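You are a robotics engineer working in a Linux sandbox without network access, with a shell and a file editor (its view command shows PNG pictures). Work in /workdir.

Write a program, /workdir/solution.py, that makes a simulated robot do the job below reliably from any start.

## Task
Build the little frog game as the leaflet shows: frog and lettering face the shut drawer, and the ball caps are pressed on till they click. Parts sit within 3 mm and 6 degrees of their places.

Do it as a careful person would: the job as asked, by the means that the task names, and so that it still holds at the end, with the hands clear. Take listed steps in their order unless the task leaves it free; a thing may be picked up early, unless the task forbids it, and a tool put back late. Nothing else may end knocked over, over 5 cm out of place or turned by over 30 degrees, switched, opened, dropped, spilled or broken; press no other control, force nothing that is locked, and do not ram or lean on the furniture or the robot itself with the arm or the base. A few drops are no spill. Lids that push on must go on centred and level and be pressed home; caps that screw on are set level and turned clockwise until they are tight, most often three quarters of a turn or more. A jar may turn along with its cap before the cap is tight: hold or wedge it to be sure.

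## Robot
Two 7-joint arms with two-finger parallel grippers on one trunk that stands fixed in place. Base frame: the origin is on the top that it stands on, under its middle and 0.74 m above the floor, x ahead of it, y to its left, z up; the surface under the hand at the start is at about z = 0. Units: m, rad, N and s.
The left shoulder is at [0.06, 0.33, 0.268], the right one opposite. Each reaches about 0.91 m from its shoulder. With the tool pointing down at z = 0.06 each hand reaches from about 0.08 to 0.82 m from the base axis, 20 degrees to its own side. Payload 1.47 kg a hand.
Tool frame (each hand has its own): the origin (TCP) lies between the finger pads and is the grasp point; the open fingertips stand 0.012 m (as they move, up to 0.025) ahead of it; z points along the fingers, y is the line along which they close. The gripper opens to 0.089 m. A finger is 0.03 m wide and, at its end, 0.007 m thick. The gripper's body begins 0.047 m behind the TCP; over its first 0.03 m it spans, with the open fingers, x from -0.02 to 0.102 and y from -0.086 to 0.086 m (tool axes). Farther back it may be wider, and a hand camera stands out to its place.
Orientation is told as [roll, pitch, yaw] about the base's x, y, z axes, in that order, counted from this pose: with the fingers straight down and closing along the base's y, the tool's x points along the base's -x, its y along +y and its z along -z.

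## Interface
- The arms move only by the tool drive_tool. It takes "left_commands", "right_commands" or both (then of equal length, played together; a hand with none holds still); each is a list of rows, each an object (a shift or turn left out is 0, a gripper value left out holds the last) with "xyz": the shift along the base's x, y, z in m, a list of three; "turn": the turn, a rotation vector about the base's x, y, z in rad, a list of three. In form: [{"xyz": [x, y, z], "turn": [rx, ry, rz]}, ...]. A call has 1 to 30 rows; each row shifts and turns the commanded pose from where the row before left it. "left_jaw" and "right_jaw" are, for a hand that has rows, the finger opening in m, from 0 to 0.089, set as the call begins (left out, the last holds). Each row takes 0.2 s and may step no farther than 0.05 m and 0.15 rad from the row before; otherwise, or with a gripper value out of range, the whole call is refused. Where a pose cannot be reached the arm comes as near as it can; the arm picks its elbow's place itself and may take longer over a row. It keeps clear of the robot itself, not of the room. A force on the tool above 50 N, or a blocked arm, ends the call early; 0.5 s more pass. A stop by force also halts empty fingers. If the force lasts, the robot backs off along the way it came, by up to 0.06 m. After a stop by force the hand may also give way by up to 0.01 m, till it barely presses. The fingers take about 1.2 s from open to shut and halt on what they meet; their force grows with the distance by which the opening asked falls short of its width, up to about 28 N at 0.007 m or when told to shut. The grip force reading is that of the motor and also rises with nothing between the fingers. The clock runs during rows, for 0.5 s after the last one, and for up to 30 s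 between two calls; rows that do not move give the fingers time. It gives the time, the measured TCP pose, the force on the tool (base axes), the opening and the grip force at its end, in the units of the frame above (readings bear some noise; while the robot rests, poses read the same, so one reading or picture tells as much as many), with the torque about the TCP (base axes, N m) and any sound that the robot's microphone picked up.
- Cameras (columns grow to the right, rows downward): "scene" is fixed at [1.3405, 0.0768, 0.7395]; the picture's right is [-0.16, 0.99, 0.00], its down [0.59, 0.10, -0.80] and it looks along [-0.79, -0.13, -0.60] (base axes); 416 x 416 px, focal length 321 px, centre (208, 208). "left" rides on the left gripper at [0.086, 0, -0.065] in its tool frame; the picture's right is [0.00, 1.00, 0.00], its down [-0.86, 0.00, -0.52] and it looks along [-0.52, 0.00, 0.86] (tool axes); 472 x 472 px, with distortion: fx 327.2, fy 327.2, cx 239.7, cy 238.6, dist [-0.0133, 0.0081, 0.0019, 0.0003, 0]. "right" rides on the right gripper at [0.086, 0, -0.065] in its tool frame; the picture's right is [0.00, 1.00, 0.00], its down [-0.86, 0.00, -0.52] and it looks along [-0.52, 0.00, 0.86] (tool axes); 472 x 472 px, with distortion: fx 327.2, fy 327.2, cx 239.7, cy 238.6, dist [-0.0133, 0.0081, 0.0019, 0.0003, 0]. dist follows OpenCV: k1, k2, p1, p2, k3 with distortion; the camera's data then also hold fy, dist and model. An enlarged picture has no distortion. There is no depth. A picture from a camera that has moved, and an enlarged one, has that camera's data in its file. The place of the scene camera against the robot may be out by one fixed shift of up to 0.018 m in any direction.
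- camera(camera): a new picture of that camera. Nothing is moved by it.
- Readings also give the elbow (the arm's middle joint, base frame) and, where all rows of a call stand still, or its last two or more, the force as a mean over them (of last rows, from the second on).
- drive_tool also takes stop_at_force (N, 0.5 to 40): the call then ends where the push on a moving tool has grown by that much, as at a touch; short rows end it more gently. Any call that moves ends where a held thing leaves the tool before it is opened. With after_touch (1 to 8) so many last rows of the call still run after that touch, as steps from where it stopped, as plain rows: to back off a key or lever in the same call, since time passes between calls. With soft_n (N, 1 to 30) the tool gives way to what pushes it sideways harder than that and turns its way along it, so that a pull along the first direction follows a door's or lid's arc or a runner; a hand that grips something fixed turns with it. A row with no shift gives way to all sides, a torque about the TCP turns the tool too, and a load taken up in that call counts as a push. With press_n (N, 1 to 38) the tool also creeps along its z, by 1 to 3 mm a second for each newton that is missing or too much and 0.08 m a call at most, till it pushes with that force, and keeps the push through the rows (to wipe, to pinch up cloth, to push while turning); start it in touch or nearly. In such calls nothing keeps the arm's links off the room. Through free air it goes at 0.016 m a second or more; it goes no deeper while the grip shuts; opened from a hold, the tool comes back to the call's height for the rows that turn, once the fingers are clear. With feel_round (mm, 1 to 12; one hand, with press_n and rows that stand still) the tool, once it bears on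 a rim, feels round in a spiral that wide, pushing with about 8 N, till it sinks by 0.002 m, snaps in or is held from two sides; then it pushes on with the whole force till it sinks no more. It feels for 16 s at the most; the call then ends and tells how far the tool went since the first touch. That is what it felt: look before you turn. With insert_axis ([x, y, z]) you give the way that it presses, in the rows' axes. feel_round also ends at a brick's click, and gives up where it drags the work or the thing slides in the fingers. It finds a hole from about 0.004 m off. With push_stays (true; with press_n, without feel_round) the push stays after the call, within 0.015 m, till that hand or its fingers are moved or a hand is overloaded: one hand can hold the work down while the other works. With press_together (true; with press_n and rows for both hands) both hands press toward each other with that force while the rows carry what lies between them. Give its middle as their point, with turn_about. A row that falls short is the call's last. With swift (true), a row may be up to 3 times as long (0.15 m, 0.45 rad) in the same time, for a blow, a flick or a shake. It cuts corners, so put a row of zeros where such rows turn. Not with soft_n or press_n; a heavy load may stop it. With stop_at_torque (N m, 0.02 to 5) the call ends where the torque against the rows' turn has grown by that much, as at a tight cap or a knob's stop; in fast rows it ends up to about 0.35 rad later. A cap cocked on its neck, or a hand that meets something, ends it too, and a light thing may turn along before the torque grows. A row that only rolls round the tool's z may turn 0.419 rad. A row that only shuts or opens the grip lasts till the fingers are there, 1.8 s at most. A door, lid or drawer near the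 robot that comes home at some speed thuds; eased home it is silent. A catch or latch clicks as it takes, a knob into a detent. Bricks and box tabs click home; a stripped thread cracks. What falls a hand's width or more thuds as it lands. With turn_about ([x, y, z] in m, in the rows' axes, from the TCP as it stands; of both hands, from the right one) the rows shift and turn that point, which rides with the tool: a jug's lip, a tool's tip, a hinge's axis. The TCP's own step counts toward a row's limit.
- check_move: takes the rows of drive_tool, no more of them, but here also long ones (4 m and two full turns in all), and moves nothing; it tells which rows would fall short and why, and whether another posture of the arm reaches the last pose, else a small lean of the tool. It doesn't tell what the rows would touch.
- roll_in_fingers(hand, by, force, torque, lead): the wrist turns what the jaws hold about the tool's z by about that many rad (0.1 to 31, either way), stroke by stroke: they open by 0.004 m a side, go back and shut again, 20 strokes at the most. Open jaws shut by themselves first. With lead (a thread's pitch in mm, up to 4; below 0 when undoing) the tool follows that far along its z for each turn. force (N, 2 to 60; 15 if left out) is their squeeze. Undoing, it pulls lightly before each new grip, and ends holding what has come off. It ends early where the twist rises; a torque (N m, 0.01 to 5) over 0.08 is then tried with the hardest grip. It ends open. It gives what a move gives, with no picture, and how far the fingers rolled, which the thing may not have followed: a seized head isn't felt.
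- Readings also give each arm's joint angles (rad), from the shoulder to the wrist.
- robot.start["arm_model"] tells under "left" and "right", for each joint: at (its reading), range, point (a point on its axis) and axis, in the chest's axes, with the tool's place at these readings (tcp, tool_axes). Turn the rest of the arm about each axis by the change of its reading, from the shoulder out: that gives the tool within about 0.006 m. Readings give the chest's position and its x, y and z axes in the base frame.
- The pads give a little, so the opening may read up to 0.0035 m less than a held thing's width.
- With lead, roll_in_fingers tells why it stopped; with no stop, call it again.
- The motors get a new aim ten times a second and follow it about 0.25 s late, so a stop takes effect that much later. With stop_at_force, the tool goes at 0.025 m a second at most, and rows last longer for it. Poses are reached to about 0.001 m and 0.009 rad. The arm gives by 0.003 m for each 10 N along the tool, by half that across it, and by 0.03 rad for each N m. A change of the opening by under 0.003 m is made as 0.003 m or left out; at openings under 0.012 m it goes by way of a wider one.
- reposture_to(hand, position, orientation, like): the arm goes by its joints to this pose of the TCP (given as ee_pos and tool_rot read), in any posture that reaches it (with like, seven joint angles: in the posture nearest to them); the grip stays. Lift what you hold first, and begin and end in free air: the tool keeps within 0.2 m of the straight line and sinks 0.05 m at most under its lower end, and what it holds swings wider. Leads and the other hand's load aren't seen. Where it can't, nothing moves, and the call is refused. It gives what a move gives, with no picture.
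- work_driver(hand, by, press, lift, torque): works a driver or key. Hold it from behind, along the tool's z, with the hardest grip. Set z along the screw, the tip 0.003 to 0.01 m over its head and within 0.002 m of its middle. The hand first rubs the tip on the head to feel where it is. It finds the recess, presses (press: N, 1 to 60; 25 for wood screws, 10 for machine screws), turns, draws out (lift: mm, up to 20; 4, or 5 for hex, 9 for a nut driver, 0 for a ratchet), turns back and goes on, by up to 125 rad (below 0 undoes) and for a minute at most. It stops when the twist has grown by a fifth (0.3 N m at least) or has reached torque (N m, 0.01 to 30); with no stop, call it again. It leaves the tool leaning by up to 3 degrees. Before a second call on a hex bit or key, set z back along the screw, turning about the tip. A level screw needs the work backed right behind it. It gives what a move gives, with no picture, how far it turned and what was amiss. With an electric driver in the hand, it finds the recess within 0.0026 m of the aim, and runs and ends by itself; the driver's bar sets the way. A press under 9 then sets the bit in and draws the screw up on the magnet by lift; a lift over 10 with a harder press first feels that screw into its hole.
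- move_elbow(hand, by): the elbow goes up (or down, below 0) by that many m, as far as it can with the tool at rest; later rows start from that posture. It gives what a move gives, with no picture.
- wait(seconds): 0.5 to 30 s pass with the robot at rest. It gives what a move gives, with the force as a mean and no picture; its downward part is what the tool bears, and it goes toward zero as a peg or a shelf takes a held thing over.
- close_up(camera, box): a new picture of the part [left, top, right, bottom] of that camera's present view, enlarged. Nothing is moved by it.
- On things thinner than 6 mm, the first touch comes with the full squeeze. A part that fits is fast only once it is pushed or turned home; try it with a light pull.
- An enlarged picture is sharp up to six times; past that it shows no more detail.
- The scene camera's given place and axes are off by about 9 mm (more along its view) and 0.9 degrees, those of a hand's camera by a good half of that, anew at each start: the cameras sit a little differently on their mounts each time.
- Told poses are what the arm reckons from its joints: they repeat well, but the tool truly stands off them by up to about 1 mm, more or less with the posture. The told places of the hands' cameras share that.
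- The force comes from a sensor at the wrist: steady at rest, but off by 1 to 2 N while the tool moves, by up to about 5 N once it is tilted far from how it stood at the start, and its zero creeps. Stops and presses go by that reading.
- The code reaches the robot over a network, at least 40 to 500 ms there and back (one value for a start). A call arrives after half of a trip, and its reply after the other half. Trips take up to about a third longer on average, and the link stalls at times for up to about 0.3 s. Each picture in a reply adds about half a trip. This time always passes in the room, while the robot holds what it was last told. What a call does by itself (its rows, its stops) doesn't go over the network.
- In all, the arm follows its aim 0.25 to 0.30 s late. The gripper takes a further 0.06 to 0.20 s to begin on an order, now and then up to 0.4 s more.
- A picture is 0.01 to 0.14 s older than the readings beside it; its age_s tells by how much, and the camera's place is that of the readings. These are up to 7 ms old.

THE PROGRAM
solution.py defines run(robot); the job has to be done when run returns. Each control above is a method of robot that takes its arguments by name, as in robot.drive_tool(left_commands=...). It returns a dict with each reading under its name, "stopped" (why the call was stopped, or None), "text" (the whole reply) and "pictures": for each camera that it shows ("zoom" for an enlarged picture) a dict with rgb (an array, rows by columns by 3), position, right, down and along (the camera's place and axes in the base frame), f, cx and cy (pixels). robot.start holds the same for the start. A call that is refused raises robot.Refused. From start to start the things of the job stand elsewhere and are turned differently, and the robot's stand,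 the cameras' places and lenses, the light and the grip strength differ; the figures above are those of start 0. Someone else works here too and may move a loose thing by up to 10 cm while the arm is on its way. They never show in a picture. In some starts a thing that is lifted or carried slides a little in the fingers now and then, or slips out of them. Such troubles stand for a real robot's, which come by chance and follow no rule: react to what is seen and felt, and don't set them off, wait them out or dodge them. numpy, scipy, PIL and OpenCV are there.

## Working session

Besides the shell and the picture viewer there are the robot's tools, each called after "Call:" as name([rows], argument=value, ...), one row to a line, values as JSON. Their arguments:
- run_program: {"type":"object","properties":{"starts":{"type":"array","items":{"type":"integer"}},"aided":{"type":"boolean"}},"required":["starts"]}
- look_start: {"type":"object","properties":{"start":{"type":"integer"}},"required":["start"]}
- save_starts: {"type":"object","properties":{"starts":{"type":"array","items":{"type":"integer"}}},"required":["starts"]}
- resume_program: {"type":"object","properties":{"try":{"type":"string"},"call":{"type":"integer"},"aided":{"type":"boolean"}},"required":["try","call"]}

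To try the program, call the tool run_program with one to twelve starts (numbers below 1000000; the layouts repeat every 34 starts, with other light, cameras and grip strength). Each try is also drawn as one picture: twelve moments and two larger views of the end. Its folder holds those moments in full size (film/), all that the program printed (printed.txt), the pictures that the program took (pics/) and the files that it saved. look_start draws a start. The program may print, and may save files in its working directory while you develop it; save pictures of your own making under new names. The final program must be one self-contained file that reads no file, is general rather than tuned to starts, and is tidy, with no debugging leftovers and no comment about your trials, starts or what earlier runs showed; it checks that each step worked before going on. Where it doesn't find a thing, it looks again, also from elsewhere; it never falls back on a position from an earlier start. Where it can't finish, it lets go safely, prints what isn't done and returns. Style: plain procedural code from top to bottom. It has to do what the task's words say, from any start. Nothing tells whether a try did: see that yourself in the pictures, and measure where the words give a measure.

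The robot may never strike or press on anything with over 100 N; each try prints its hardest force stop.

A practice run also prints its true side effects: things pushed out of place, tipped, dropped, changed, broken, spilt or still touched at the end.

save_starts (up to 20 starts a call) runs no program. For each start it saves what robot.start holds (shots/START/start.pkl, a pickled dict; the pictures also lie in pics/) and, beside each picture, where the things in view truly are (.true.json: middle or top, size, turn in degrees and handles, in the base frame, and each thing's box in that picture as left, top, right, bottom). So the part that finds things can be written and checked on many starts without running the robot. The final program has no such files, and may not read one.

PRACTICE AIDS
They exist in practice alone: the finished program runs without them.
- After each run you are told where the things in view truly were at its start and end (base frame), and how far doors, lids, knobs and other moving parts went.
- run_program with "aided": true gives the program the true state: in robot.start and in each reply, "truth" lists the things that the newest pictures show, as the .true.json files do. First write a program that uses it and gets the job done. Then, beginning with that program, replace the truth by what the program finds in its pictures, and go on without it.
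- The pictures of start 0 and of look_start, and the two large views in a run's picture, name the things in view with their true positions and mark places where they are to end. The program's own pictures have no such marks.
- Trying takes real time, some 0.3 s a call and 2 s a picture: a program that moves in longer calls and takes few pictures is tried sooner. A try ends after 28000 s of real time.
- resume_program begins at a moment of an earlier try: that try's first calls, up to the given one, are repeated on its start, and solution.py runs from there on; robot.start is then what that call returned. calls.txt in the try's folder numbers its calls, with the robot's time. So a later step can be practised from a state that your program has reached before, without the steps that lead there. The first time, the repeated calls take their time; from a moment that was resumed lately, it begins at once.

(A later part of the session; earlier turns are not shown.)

```bash
cd /workdir; cat src/10_geometry.py src/20_models.py
```

```text
"""Builds the little frog game in the order of its leaflet.

Every part is known by a model made of convex pieces. It is found by matching
that model to the colours and edges in the pictures, taken with a grasp that
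fits both where it lies and where it goes, measured again in the hand, put in
by feel and then checked in its place. The right arm does the work.

Lengths are in mm, angles in rad, and poses are 4 x 4 matrices.
"""
import bisect
import contextlib
import functools
import itertools

import cv2
import numpy as np
from numpy.linalg import inv, norm
from scipy import ndimage, optimize, sparse, spatial
from scipy.spatial.transform import Rotation

PI = np.pi
DEG = PI / 180
X_AXIS, Y_AXIS, Z_AXIS = np.eye(3)


# ---------------------------------------------------------------- geometry

def shift(x=0.0, y=0.0, z=0.0):
    pose = np.eye(4)
    pose[:3, 3] = x, y, z
    return pose


def spin(vector):
    pose = np.eye(4)
    pose[:3, :3] = cv2.Rodrigues(np.asarray(vector, float))[0]
    return pose


def frame(axes, place):
    pose = shift(*place)
    pose[:3, :3] = Rotation.from_matrix(axes).as_matrix()
    return pose


def twist(six):
    return shift(*six[:3]) @ spin(six[3:])


def flat(x, y, yaw, z=0.0):
    return shift(x, y, z) @ spin(yaw * Z_AXIS)


def carry(pose, points):
    return np.asarray(points, float) @ pose[:3, :3].T + pose[:3, 3]


def turn_between(first, second):
    """The rotation vector, in base axes, that turns one pose into the other."""
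    return Rotation.from_matrix(second[:3, :3] @ first[:3, :3].T).as_rotvec()


def yaw_of(pose):
    return np.arctan2(pose[1, 0], pose[0, 0])


def unit(vectors):
    return vectors / (norm(vectors, axis=-1, keepdims=True) + 1e-12)


def ramp(values, low, high):
    return np.clip((values - low) / (high - low), 0, 1)


def level_grid(middle, reach, step):
    steps = np.arange(-int(reach / step), int(reach / step) + 1) * step
    return np.stack(np.meshgrid(steps, steps, [0], indexing='ij'), -1)[:, :, 0] + np.asarray(middle, float)


def solid(colour, points):
    points = np.asarray(points, float)
    hull = spatial.ConvexHull(points)
    middle = points.mean(0)
    return dict(colour=colour, corners=points, faces=hull.simplices, middle=middle,
                planes=np.unique(hull.equations.round(6), axis=0),
                radius=norm(points - middle, axis=1).max())


def box(colour, xs, ys, zs, pose=np.eye(4)):
    return solid(colour, carry(pose, list(itertools.product(xs, ys, zs))))


def slab(colour, outline, half):
    """An outline in x and z, as thick along y as twice half."""
    return solid(colour, [(x, y, z) for x, z in outline for y in (-half, half)])


def lathe(colour, profile, pose=np.eye(4), sides=24):
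    angles = np.arange(sides) * 2 * PI / sides
    return solid(colour, carry(pose, [(r * np.cos(a), r * np.sin(a), z) for r, z in profile for a in angles]))


def egg(colour, middle, radii, tilt=0.0):
    profile = [(np.sin(a), np.cos(a)) for a in np.linspace(0.15, PI - 0.15, 9)]
    return lathe(colour, profile, shift(*middle) @ spin(tilt * X_AXIS) @ np.diag([*radii, 1]), 18)


def skin(pieces, spacing=4.0):
    """Points all over the surface of the pieces."""
    points = [piece['corners'] for piece in pieces]
    for piece in pieces:
        for a, b, c in piece['corners'][piece['faces']]:
            count = int(max(norm(b - a), norm(c - a), norm(c - b)) / spacing) + 1
            i, j = np.triu_indices(count + 1)
            points.append(a + np.outer(i, b - a) / count + np.outer(j - i, c - a) / count)
    points = np.vstack(points)
    return points[np.unique(np.round(points / spacing * 1.3), axis=0, return_index=True)[1]]


# ---------------------------------------------------------------- the parts

FLOOR, DECK = 9.0, 58.0
SHORT_TOP, TALL_TOP, PIN_TOP = 93.0, 168.0, 177.0
LEAN = 1 / np.tan(60 * DEG)  # how far the leaflet's face leans back for each mm of height
SIDES = (-1, 1)
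ALONG_X, ALONG_Y = spin(PI / 2 * Y_AXIS), spin(PI / 2 * X_AXIS)


def sockets(height, places):
    """Square holes in a top at that height, each given by its x, y and half sizes."""
    return [box('hole', (x - w, x + w), (y - d, y + d), (height, height + 0.02)) for x, y, w, d in places]


def case_pieces():
    """Origin on the table under the middle; the opening faces -y."""
    pieces = [box('green', (-120, 120), (-110, 110), (3, FLOOR)),
              box('green', (-120, 120), (100, 110), (FLOOR, DECK - 12))]
    pieces += [box('green', (s * 100, s * 120), (-110, 110), (FLOOR, DECK - 12)) for s in SIDES]
    pieces += [box('cream', (-120, 120), (-110, 110), (DECK - 12, DECK))]
    pieces += [lathe('hole', [(16, DECK), (16, DECK + 0.02)], shift(x, y)) for x in (-68, 0, 68) for y in (-64, 2, 64)]
    pieces += sockets(DECK, [(x + s * 23.5, 2, 4.2, 4.6) for x in (-68, 68) for s in SIDES] + [(s * 26, -64, 4.6, 6.6) for s in SIDES])
    for s in SIDES:
        pieces += [box('green', (s * 98, s * 120), (-110, -88), (DECK, SHORT_TOP)),
                   box('green', (s * 98, s * 120), (88, 110), (DECK, TALL_TOP)),
                   lathe('steel', [(3.7, TALL_TOP), (3.7, PIN_TOP - 2), (2.6, PIN_TOP)], shift(s * 110, 100)),
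                   lathe('steel', [(3, DECK), (3, DECK + 7), (1.8, DECK + 9)], shift(0, 2 + s * 22))]
    return pieces


def drawer_pieces():
    """Origin at the bottom, in the middle of the front plate's back; the knob faces -y."""
    flank = [(98, 0), (98, 185), (93, 195)]
    pieces = [solid('wood', [(s * x, y, z) for s in SIDES for x, y in flank for z in (0, 4)]),
              box('wood', (-93, 93), (190, 195), (4, 32))]
    for s in SIDES:
        pieces += [solid('wood', [(s * x, y, z) for x, y in flank + [(93, 0)] for z in (4, 32)]),
                   box('wood', (s * 31.5, s * 36.5), (0, 190), (4, 32))]
    knob = shift(0, -8, 19) @ ALONG_Y
    return pieces + [box('yellow', (-108, 108), (-7.8, 0), (0.5, 37)), lathe('red', [(5.5, 0), (5.5, 9)], knob),
                     lathe('red', [(5.5, 9), (11, 13), (11, 20.5), (6.5, 23.5)], knob)]


def frog_pieces():
    """Origin under the middle of its plate; it faces -y."""
    pieces = [box('frog', (-23, 23), (-29, 29), (0, 10)), egg('frog', (0, 5, 29.5), (18, 24.5, 17), -0.58)]
    for s in SIDES:
        pieces += [egg('frog', (s * 16.3, 10.7, 21), (6.3, 16.4, 9.7), -0.1), egg('frog', (s * 12, -17, 21), (3.7, 3.7, 12))]
    pieces += [egg('frog', (0, -18.4, 38), (16.4, 16.7, 5.4), 0.16), egg('red', (0, -9.4, 45), (13.9, 11.5, 7.4)),
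               egg('frog', (0, -14.1, 56), (17.8, 18.8, 6), -0.49)]
    return pieces + [egg('yellow', (s * 10, -10, 61), (5, 5, 5)) for s in SIDES]


def peg(colour, x, half_x, half_y):
    return solid(colour, [(x + i * (half_x - cut), j * (half_y - cut), z)
                          for i in SIDES for j in SIDES for cut, z in ((0, 0), (0, -8), (2, -10))])


def bridge_pieces():
    """Origin between its shoulders."""
    ring = [[(r * np.cos(a), 17 + r * np.sin(a)) for r in (19, 29)] for a in np.linspace(0, PI, 9)]
    return ([peg('blue', s * 23.5, 3.6, 4) for s in SIDES]
            + [box('blue', (s * 19, s * 29), (-6, 6), (0, 17)) for s in SIDES]
            + [slab('blue', first + second, 6) for first, second in zip(ring, ring[1:])])


def post_pieces():
    """Origin at its shoulder; the notch runs along x."""
    prongs = [solid('black', [(x, s * y, z) for x in (-6, 6) for y, z in ((3, 27), (9, 27), (9, 40), (6, 40), (3, 33))])
              for s in SIDES]
    return [peg('black', 0, 4, 6), box('black', (-6, 6), (-9, 9), (0, 27))] + prongs


def wheel_pieces():
    """Origin in its middle; the axle runs along x."""
    return ([lathe('steel', [(1.5, -31), (2.4, -29), (2.4, 29), (1.5, 31)], ALONG_X), lathe('red', [(4.9, -19), (4.9, 19)], ALONG_X)]
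            + [box('red', (-16, 16), (-19, 19), (-1.3, 1.3), spin(s * PI / 4 * X_AXIS)) for s in SIDES])


def cap_pieces():
    """Origin under the middle of its foot."""
    return [lathe('red', [(12.5, 0), (12.5, 11), (7, 13)]),
            lathe('red', [(7, 13), (11, 18), (12.5, 24), (10.5, 31), (5.2, 35)])]


def back_pieces():
    """Origin in the middle of the bottom edge; the lettering faces -y."""
    arc = [(x, 132 - 147.3 + np.sqrt(147.3 ** 2 - x * x)) for x in np.linspace(-103, 103, 17)]
    return [slab('yellow', [(-103, 0), (103, 0)] + arc, 3), box('red', (-55, 55), (-3.2, -3), (72, 112))]


def side_pieces():
    """Origin in the middle of the bottom edge; the tall end is at +x."""
    return [slab('yellow', [(-93, 0), (93, 0), (93, 98), (60, 94), (-93, 30)], 3)]


@functools.lru_cache(maxsize=64)
def hand_boxes(width, play=0):
    """Low and high corners, in the tool's frame, of boxes that cover the gripper as it opens from this width by the play."""
    half, tip = width / 2, finger_tip(width)
    fingers = [(16, 7, 38.5, 0), (9, 14, 40, 8.5), (14, 17, 50, 39), (8, 28, 60, 45), (8, 48, 90, 58)]
    boxes = [((-x, x), (s * half, s * (half + play / 2 + y)), (tip - far, tip - near)) for x, y, far, near in fingers for s in SIDES]
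    boxes += [((-24, 24), (-52, 52), (-100, -46)), ((-37, 37), (-52, 52), (-160, -100)), ((-46, 46), (-46, 46), (-230, -160)),
              ((-58, -24), (-16, 16), (-122, -78)), ((24, 112), (-16, 16), (-104, -78)), ((72, 112), (-16, 16), (-78, -62))]
    return np.sort(np.array(boxes, float), axis=2).transpose(2, 0, 1)


def finger_tip(width):
    """How far the finger tips stand ahead of the tool's origin at this opening."""
    return np.sqrt(55 ** 2 - (width / 2 - 9) ** 2) - 30


def hand_body(pose, width):
    low, high = hand_boxes(width)
    return dict(pose=pose, pieces=[box('hand', *zip(a, b)) for a, b in zip(low[:10], high[:10])]
                + [box('hand', (-24, 24), (-52, 52), (-160, -46))])


def arm_body(chain, tool):
    """The arm's links and the hand's camera, as they hide things from the scene camera."""
    ball = egg('hand', (0, 0, 0), (52, 52, 52))['corners'][::5]
    ends = np.vstack([chain[[0, 3, 4, 6]], carry(tool, (0, 0, -150))])
    links = [solid('hand', np.vstack([first + ball, second + ball])) for first, second in zip(ends, ends[1:])]
    return dict(pose=np.eye(4), pieces=links + [box('hand', (24, 112), (-16, 16), (-104, -62), tool)])


PIECES = {'case': case_pieces(), 'drawer': drawer_pieces(), 'frog': frog_pieces(), 'bridge': bridge_pieces(),
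          'post': post_pieces(), 'wheel': wheel_pieces(), 'cap': cap_pieces(), 'back': back_pieces(), 'side': side_pieces()}
PIECES['peg rack'] = [box('wood', (-125, 125), (-40, 40), (0, 16.5))] + sockets(16.5, [(x, 0, 4.6, 6.6) for x in (-95, -45)])
PIECES['peg rack'] += sockets(16.5, [(x, s * 23.5, 4.6, 4.2) for x in (25, 100) for s in SIDES])
PIECES['board rack'] = [box('wood', (-120, 120), (-70, 70), (0, 22))] + sockets(22, [(0, y, 104.5, 3.6) for y in (-50, 0, 50)])
PIECES['leaflet'] = [solid('paper', [(x, y, z) for x in (-230, 230) for y, z in ((0, 0), (268 * LEAN, 268), (197, 0))])]
PIECES['robot'] = [box('steel', (-120, 85), (-33, 33), (0, 112)), lathe('steel', [(20, 0), (20, 500)])]
PIECES['robot'] += [lathe('steel', [(68, 0), (68, height)], shift(60, y)) for y, height in ((-330, 330), (330, 580))]

SLOTS = {'peg rack': [('post', flat(x, 0, 0, 16)) for x in (-95, -45)] + [('bridge', flat(x, 0, PI / 2, 16)) for x in (25, 100)],
         'board rack': [('back', shift(0, 50, 4))] + [('side', shift(0, y, 4)) for y in (0, -50)]}
PARTS = ['drawer', 'frog', 'bridge 1', 'bridge 2', 'post 1', 'post 2', 'wheel', 'back', 'side 1', 'side 2', 'cap 1', 'cap 2']
WORLD = {}  # every known thing by name; a part that sits in the case or a rack also has that base and its seat there


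def body_of(kind, pose):
    return dict(kind=kind, pose=pose, pieces=PIECES[kind])


def corners_of(body):
    return carry(body['pose'], np.vstack([piece['corners'] for piece in body['pieces']]))


def extent(body):
    """The middle of a body and the radius of a ball round it."""
    corners = corners_of(body)
    middle = (corners.min(0) + corners.max(0)) / 2
    return middle, norm(corners - middle, axis=1).max()


def contents(name):
    return [part for part, body in WORLD.items() if body.get('base') == name]


def filled(kind, pose):
    """A body with the parts that sit in it; a rack that isn't known yet is full."""
    slots = [(WORLD[part]['kind'], WORLD[part]['seat']) for part in contents(kind)] if kind in WORLD else SLOTS.get(kind, [])
    extra = [solid(piece['colour'], carry(slot, piece['corners'])) for part, slot in slots for piece in PIECES[part]]
    return dict(kind=kind, pose=pose, pieces=PIECES[kind] + extra)


def move_base(name, pose):
    """Sets the pose of a thing, and of the parts that sit in it."""
    WORLD[name]['pose'] = pose
    for part in contents(name):
        WORLD[part]['pose'] = pose @ WORLD[part]['seat']
```

```bash
cd /workdir; cat src/30_vision.py src/40_search.py
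```

```text
# ---------------------------------------------------------------- seeing

MOUNT = {'right': np.eye(4), 'scene': np.eye(4)}  # where each camera truly is, seen from its told place
GREY = {}  # how a plain grey looks in each camera


def told_eye(picture):
    axes = np.array([picture['right'], picture['down'], picture['along']]).T
    return frame(axes, 1000 * np.asarray(picture['position']))


def table_grey(picture):
    """The commonest colour of the table's top ahead of the robot, as logarithms."""
    seen = carry(inv(told_eye(picture)), level_grid((450, -200, 0), 300, 8).reshape(-1, 3))
    pixels = ([picture['cx'], picture['cy']] + picture['f'] * seen[:, :2] / seen[:, 2:]).astype(int)
    pixels = pixels[(seen[:, 2] > 0) & (pixels.min(1) >= 0) & (pixels.max(1) < len(picture['rgb']))]
    logs = np.log(picture['rgb'][pixels[:, 1], pixels[:, 0]] + 4.0)
    tint = logs - logs.mean(1, keepdims=True)
    near = np.ones(len(logs), bool)
    for _ in range(5):
        distance = norm(tint - np.median(tint[near], 0), axis=1)
        near = distance < max(0.1, np.quantile(distance, 0.2))
    return np.median(tint[near], 0) + np.median(logs[near])


def colour_masks(logs):
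    """For each colour of the models, how much each pixel looks like it, from 0 to 1."""
    warm, lemon, light = logs[..., 0] - logs[..., 1], logs[..., 1] - logs[..., 2], logs.max(2)
    masks = dict(red=ramp(warm - 0.6 * np.maximum(lemon, 0), 0.27, 0.5),
                 yellow=ramp(lemon - abs(warm - 0.2), 0.42, 0.66),
                 frog=ramp(np.minimum(-1.4 * warm, lemon), 0.26, 0.44),
                 blue=ramp(-lemon, 0.25, 0.45))
    plain = 1 - np.max(list(masks.values()), 0)
    masks['wood'] = plain * ramp(np.minimum(warm, lemon), 0.07, 0.19)
    masks['green'] = plain * ramp(np.minimum(-warm, lemon + 0.15), 0.08, 0.2)
    plain = plain - masks['wood'] - masks['green']
    masks['hole'] = ramp(-light, -0.55, 0.55)
    masks['cream'] = plain * ramp(light, -0.3, 0.5)
    masks['black'] = (1 - masks['green']) * np.minimum(1, plain + masks['wood'] * 0.5) * ramp(-light, 0.15, 0.75)
    return {colour: mask.astype(np.float32) for colour, mask in masks.items()}


def view_of(picture, camera, screens):
    """A picture made ready for matching; the screens are the hand, the arm and the load as they stood."""
    rgb = cv2.GaussianBlur(picture['rgb'].astype(np.float32), (0, 0), 0.8)
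    return dict(camera=camera, told=told_eye(picture), f=picture['f'], screens=screens, rgb=rgb, size=len(rgb),
                centre=np.array([picture['cx'], picture['cy']]) - 0.5,
                masks=colour_masks(np.log(rgb + 4) - GREY[camera]))


def eye_of(view):
    return view['told'] @ MOUNT[view['camera']]


def project(view, points, eye=None):
    seen = carry(inv(eye_of(view) if eye is None else eye), points)
    return view['centre'] + view['f'] * seen[..., :2] / np.maximum(seen[..., 2:], 1)


def rays(view, pixels):
    eye = eye_of(view)
    return eye[:3, 3], unit(np.c_[(pixels - view['centre']) / view['f'], np.ones(len(pixels))] @ eye[:3, :3].T)


def on_level(origin, directions, height):
    return origin + directions * ((height - origin[2]) / np.minimum(directions[:, 2], -1e-3))[:, None]


def first_hits(origin, directions, bodies):
    """For each ray, how far it goes and the number of the piece that it meets (-1 for none)."""
    reach, which = np.full(len(directions), np.inf), np.full(len(directions), -1)
    number = 0
    for body in bodies:
        start, ways = carry(inv(body['pose']), origin), directions @ body['pose'][:3, :3]
        for piece in body['pieces']:
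            offset = piece['middle'] - start
            near = np.flatnonzero(offset @ offset - np.maximum(ways @ offset, 0) ** 2 < piece['radius'] ** 2)
            if len(near):
                slopes = ways[near] @ piece['planes'][:, :3].T + 1e-12
                steps = -(piece['planes'][:, :3] @ start + piece['planes'][:, 3]) / slopes
                enter = np.where(slopes < 0, steps, -np.inf).max(1)
                hit = (enter > 0) & (enter < np.where(slopes > 0, steps, np.inf).min(1)) & (enter < reach[near])
                reach[near[hit]], which[near[hit]] = enter[hit], number
            number += 1
    return reach, which


def colours_of(bodies):
    return np.array([piece['colour'] for body in bodies for piece in body['pieces']] + [''])


def rim_of(view, body, piece, spacing):
    """Points on the outline of one piece as the camera sees it, with their outward normals in the picture."""
    pixels = project(view, carry(body['pose'], piece['corners']))
    ring = cv2.convexHull(pixels.astype(np.float32), returnPoints=False)[:, 0]
    ring = np.r_[ring, ring[0]]
    sides = np.diff(pixels[ring], axis=0)
    lengths = norm(sides, axis=1)
    marks = np.r_[0, np.cumsum(np.maximum(lengths / spacing, np.clip(lengths / 3 - 1, 1e-9, 3)).clip(0, 100))]
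    places = np.linspace(0, marks[-1], max(8, int(marks[-1])), endpoint=False) + marks[-1] / 997
    side = np.minimum(np.searchsorted(marks, places) - 1, len(sides) - 1)
    share = ((places - marks[side]) / np.diff(marks)[side])[:, None]
    points = piece['corners'][ring[side]] * (1 - share) + piece['corners'][ring[side + 1]] * share
    return points, unit(sides[side, ::-1] * [1, -1])


def outline(view, body, others):
    """The points of a body that the view should show as a change of colour."""
    span = np.ptp(project(view, corners_of(body)), axis=0).max()
    spacing = np.clip(span / 45, 1.5, 9)
    eye = eye_of(view)
    parts = [(number, *rim_of(view, body, piece, spacing)) for number, piece in enumerate(body['pieces'])
             if piece['colour'] in view['masks'] and carry(inv(eye) @ body['pose'], piece['corners'])[:, 2].min() > 5]
    if not parts:
        return np.zeros((0, 3)), np.zeros((0, 2)), np.zeros(0, str)
    numbers = np.concatenate([np.full(len(points), number) for number, points, _ in parts])
    points, normals = (np.vstack([part[k] for part in parts]) for k in (1, 2))
    places = carry(body['pose'], points)
    pixels = project(view, places)
    bodies = [body] + view['screens'] + others
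    colours = colours_of(bodies)
    inner = first_hits(*rays(view, pixels - 1.5 * normals), bodies)[1]
    reach, outer = first_hits(*rays(view, pixels + 2.5 * normals), bodies)
    own, beside = colours[numbers], colours[outer]
    good = (inner == numbers) & (beside != own) & (pixels.min(1) > 4) & (pixels.max(1) < view['size'] - 5)
    good &= (reach > norm(places - eye[:3, 3], axis=1) - 12) | ((outer < len(body['pieces'])) & (outer >= 0))
    good &= ~((own == 'black') & np.isin(beside, ('hand', 'hole', 'green')))
    wall = ((project(view, places - 12 * Z_AXIS) - pixels) * normals).sum(1)
    good &= (own != 'hole') | (wall > 0) | (wall < -14)
    return points[good], normals[good], own[good]


def sample(image, pixels):
    pixels = pixels.astype(np.float32)
    return cv2.remap(image, pixels[..., 0], pixels[..., 1], cv2.INTER_LINEAR, borderMode=cv2.BORDER_REPLICATE)


def match_edges(view, body, others, reach):
    """Looks across the outline, up to reach mm to each side, for the edges that belong to it."""
    points, normals, colours = outline(view, body, others)
    if len(points) == 0:
        return None
    places = carry(body['pose'], points)
    pixels = project(view, places)
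    grain = carry(inv(eye_of(view)), places)[:, 2] / view['f']
    half = int(np.clip(reach / np.median(grain), 2, 150)) + 3
    steps = np.arange(-half, half + 1.0)
    line = pixels[:, None] + steps[:, None] * normals[:, None]
    rgb, mask = sample(view['rgb'], line), np.zeros(line.shape[:2])
    for colour in set(colours):
        mask[colours == colour] = sample(view['masks'][colour], line[colours == colour])
    slope = norm(rgb[:, 2:] - rgb[:, :-2], axis=2)[:, 1:-1]
    fall = np.maximum(mask[:, :-4] - mask[:, 4:], 0)
    merit = np.sqrt(slope) * fall * (1 - 0.5 * abs(steps[2:-2]) / half)
    rows, best = np.arange(len(points)), merit[:, 1:-1].argmax(1) + 1
    found = fall[rows, best] > 0.15
    best = np.clip(best + np.array([slope[rows, best + k] for k in (-1, 0, 1)]).argmax(0) - 1, 1, slope.shape[1] - 2)
    before, peak, after = (slope[rows, best + k] for k in (-1, 0, 1))
    offset = steps[2:-2][best] + np.clip(0.5 * (before - after) / np.minimum(before - 2 * peak + after, -1e-6), -1, 1)
    return dict(view=view, points=points[found], normals=normals[found], grain=grain[found], total=len(points),
                pixels=(pixels + offset[:, None] * normals)[found])


def misses(match, pose, eye=None):
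    """How far, in mm, each found edge lies outside the outline of a body at this pose."""
    pixels = project(match['view'], carry(pose, match['points']), eye)
    return ((match['pixels'] - pixels) * match['normals']).sum(1) * match['grain']


def robust_step(errors, slopes, scales, priors, values):
    """Least squares that plays down outliers, with every unknown drawn toward zero by its prior."""
    for widen in (4, 2, 1, 1, 1):
        weights = 1 / (1 + ((errors + slopes @ values) / (scales * widen)) ** 2) ** 2 / scales ** 2
        values = np.linalg.solve(slopes.T @ (slopes * weights[:, None]) + np.diag(1 / np.square(priors)),
                                 -slopes.T @ (errors * weights))
    return values


def fit(body, views, others, reach, leeway, axes=None, slack=0.0):
    """Moves a body onto its edges in the views.

    leeway tells how freely it may shift along and turn about each of the axes (those of the base if none
    are given), and slack how far each view as a whole may be off. The result carries the share of the
    outline that was found in place, as its score.
    """
    body = dict(body, score=0.0, matches=[])
    pivot = frame(np.eye(3) if axes is None else axes[:3, :3], extent(body)[0])
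    start, six = inv(pivot) @ body['pose'], np.zeros(6)
    nudges = np.array([0.1] * 3 + [0.001] * 3)
    for band in np.geomspace(reach, 0.8, 3 + int(np.log2(reach))):
        matches = [match_edges(view, body, others, band) for view in views]
        matches = [match for match in matches if match and len(match['points']) > 5]
        if not matches:
            return dict(body, matches=[])
        errors, slopes, scales = [], [], []
        for k, match in enumerate(matches):
            error = misses(match, body['pose'])
            slope = np.zeros((len(error), 6 + 3 * len(matches)))
            for i, nudge in enumerate(np.diag(nudges)):
                slope[:, i] = (misses(match, pivot @ twist(six + nudge) @ start) - error) / nudges[i]
            slope[:, 6 + 3 * k:9 + 3 * k] = np.c_[match['normals'], match['grain']]
            errors.append(error - slope[:, :6] @ six)
            slopes.append(slope)
            scales.append(np.maximum(match['grain'] * 1.2, band / 3))
        priors = np.r_[leeway, [slack + 1e-3, slack + 1e-3, 0.5] * len(matches)]
        errors, slopes, scales = np.concatenate(errors), np.vstack(slopes), np.concatenate(scales)
        now = np.r_[six, np.zeros(3 * len(matches))]
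        values = robust_step(errors, slopes, scales, priors, now)
        six = values[:6]
        body['pose'] = pivot @ twist(six) @ start
    close = abs(errors + slopes @ values) < np.maximum(2 * scales, 0.6)
    return dict(body, matches=matches, score=close.sum() / (sum(match['total'] for match in matches) + 5))


def best_fit(body, views, others, trials, axes=None, slack=0.0):
    """Fits with each (reach, leeway) in turn; a later, freer fit counts only where it is clearly better."""
    fits = [fit(body, views, others, reach, leeway, axes, slack) for reach, leeway in trials]
    return fits[np.argmax([found['score'] - 0.075 * rank for rank, found in enumerate(fits)])]


# ---------------------------------------------------------------- searching

WORKPLACE = (450.0, -150.0)
MARKS = {'case': 'green', 'drawer': 'wood', 'board rack': 'yellow', 'peg rack': 'blue', 'frog': 'frog', 'wheel': 'red', 'cap': 'red',
         'bridge': 'blue', 'post': 'black', 'back': 'yellow', 'side': 'yellow'}
UPS = {'cap': [X_AXIS, Z_AXIS], 'post': [X_AXIS, Y_AXIS], 'bridge': [Y_AXIS, -Y_AXIS]}  # what points up in a part at rest, if not its z
LATTICE = [unit(np.array(up, float)) for up in itertools.product((0, 1, -1), repeat=3) if any(up)]


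def resting(kind, up):
    """The pose of a thing that rests on the table with that direction up and its middle over the origin."""
    turn = frame(Rotation.align_vectors([Z_AXIS], [up])[0].as_matrix(), (0, 0, 0))
    corners = corners_of(body_of(kind, turn))
    return shift(*-(corners.min(0) + corners.max(0))[:2] / 2, 0 if kind == 'case' else -corners[:, 2].min()) @ turn


def tumbles(kind):
    """What may point up in a part that has fallen, less the directions that look the same."""
    if kind == 'cap':
        return [up for up in LATTICE if up[0] >= 0 and up[1] == 0]
    return [up for up in LATTICE if kind in ('frog', 'side') or tuple(up[:2]) >= (0, 0)]


def turned(poses, yaws=range(0, 360, 12)):
    """Each of the poses, turned about the upright by each of these degrees."""
    return [flat(0, 0, yaw * DEG) @ pose for pose in poses for yaw in yaws]


def centred(body):
    """The pose of a body moved till its middle is over the origin."""
    return shift(*-extent(body)[0][:2]) @ body['pose']


def levels(points, ground):
    """The height of what a thing would lie on at each of the points."""
    origin = np.array([*WORKPLACE, 1e6])
    ways = unit(points.reshape(-1, 3) * [1, 1, 0] - origin)
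    return np.maximum(0, origin[2] + first_hits(origin, ways, ground)[0] * ways[:, 2]).reshape(points.shape[:-1])


def rectified(view, grid, colours, others):
    """Where a view has a free sight of the points of a level grid, and its masks of the colours there."""
    eye = eye_of(view)
    pixels, ways = project(view, grid), (grid - eye[:3, 3]).reshape(-1, 3)
    bodies = others + view['screens']
    reach, which = first_hits(eye[:3, 3], unit(ways), bodies)
    alike = colours + ['paper'] + (['hole', 'green', 'steel'] if 'black' in colours else [])
    free = (reach > norm(ways, axis=1)) & ~np.isin(colours_of(bodies)[which], alike) & (ways @ eye[:3, 2] > 0)
    free = ndimage.binary_erosion(free.reshape(grid.shape[:2]), border_value=1) & (pixels.min(2) > 0) & (pixels.max(2) < view['size'] - 1)
    blur = max(0.3, 0.4 * norm(grid[0, 1] - grid[0, 0]) * view['f'] / norm(ways, axis=1).mean())
    masks = {colour: cv2.GaussianBlur(ramp(view['masks'][colour], 0.5, 0.85), (0, 0), blur) for colour in colours}
    return free.astype(np.float32), {colour: free * sample(mask, pixels) for colour, mask in masks.items()}


def spots(kind, views, others, count, ground=(), least=0.004):
    """The places on the table, or on the things of the ground, where the views best agree on the colour of this kind of thing."""
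    middle, radius = extent(filled(kind, resting(kind, UPS.get(kind, [Z_AXIS])[0])))
    step = 5.0 if radius < 60 else 10.0
    grid = level_grid((*WORKPLACE, min(middle[2], 35)), 600, step)
    grid[..., 2] += levels(grid, ground)
    seen, votes = np.full(grid.shape[:2], 0.4), np.zeros(grid.shape[:2])
    for view in views:
        free, masks = rectified(view, grid, [MARKS[kind]], others)
        weight = ramp(-unit(grid - eye_of(view)[:3, 3])[..., 2], 0.3, 0.7)
        seen, votes = seen + free * weight, votes + masks[MARKS[kind]] * weight
    share = ndimage.gaussian_filter((votes / seen) ** 2, 0.4 * radius / step)
    peaks = np.argwhere((share == ndimage.maximum_filter(share, int(radius / step) | 1)) & (share > least))
    return [grid[i, j] for i, j in sorted(peaks, key=lambda peak: -share[tuple(peak)])[:count]]


def guesses(kind, views, others, near, reach, starts):
    """Slides the thing's picture, in each of the starting poses, over the views; gives (overlap, pose), the best first."""
    model = filled(kind, starts[0])
    middle, radius = extent(model)
    middle, step = np.r_[near[:2], min(middle[2], corners_of(model)[:, 2].min() + DECK)], radius / 13
    colours = sorted(set(colours_of([model])) & set(views[0]['masks']))
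    numbers = np.array([colours.index(colour) if colour in colours else -1 for colour in colours_of([model])])
    sights = []
    for view in views:
        origin = eye_of(view)[:3, 3]
        window = level_grid(middle, 1.15 * radius / max(0.5, unit(origin - middle)[2]), step)
        free, masks = rectified(view, level_grid(middle, (len(window) // 2 + int(reach / step) + 0.5) * step, step), colours, others)
        if free.mean() > 0.15:
            sights.append((origin, unit(window.reshape(-1, 3) - origin), len(window), free, masks, np.max(list(masks.values()), 0)))
    found = []
    for start in starts if sights else []:
        pose = shift(*middle[:2]) @ start
        common, total = 0, 0
        for origin, ways, size, free, masks, coloured in sights:
            which = first_hits(origin, ways, [dict(model, pose=pose)])[1].reshape(size, size)
            slide = lambda image, shape: cv2.matchTemplate(image.astype(np.float32), shape.astype(np.float32), cv2.TM_CCORR)
            common = common + sum(slide(masks[colour], numbers[which] == k) for k, colour in enumerate(colours))
            total = total + slide(0.1 + 0.9 * free, numbers[which] >= 0) + slide(coloured, ndimage.binary_dilation(which >= 0, iterations=3))
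        overlap = 2 * common / (total + 1)
        cell = np.array(np.unravel_index(overlap.argmax(), overlap.shape))
        found.append((overlap.max(), shift(*(cell - len(overlap) // 2) * step) @ pose))
    return sorted(found, key=lambda guess: -guess[0])


def clearest(views, others, middle, radius, count):
    """The views that show a place best."""
    def worth(view):
        sight = eye_of(view)[:3, 3] - middle
        free = rectified(view, level_grid(middle, radius, radius / 4), [], others)[0]
        return free.mean() ** 2 * view['f'] * sight[2] / (sight @ sight)
    worths = np.array([worth(view) for view in views])
    return [views[k] for k in np.argsort(-worths)[:count] if worths[k] >= 0.3 * worths.max()]


def on_table(reach):
    """The leeway of a thing that rests on the table."""
    return reach, reach, 0.2, 0.001, 0.001, 0.2


def locate(kind, views, others, near, reach, starts=None, fallen=False):
    """The best fit of this kind of thing within reach of a place; its merit joins outline and colours."""
    starts = starts or turned([resting(kind, up) for up in UPS.get(kind, [Z_AXIS])])
    model = filled(kind, starts[0])
    middle, radius = extent(model)
    band, views = max(4, radius / 7), clearest(views, others, np.r_[near[:2], middle[2]], radius, 3)
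    leeway, tries = ((8, 8, 8, 0.3, 0.3, 0.3), 12) if fallen else (on_table(band), 4)
    best, tried = dict(model, merit=0.0, score=0.0), []
    for overlap, pose in guesses(kind, views, others, near, reach, starts):
        if len(tried) == tries or overlap < 0.2 or overlap + 1 < 2 * best['merit']:
            break
        if all(norm(turn_between(pose, other)) > 0.7 for other in tried):
            tried.append(pose)
            body = fit(dict(model, pose=pose), views, others, band * (1 + fallen), leeway, slack=0.3)
            body.update(overlap=overlap, merit=(overlap + body['score']) / 2)
            best = max(best, body, key=lambda each: each['merit'])
    return best
```

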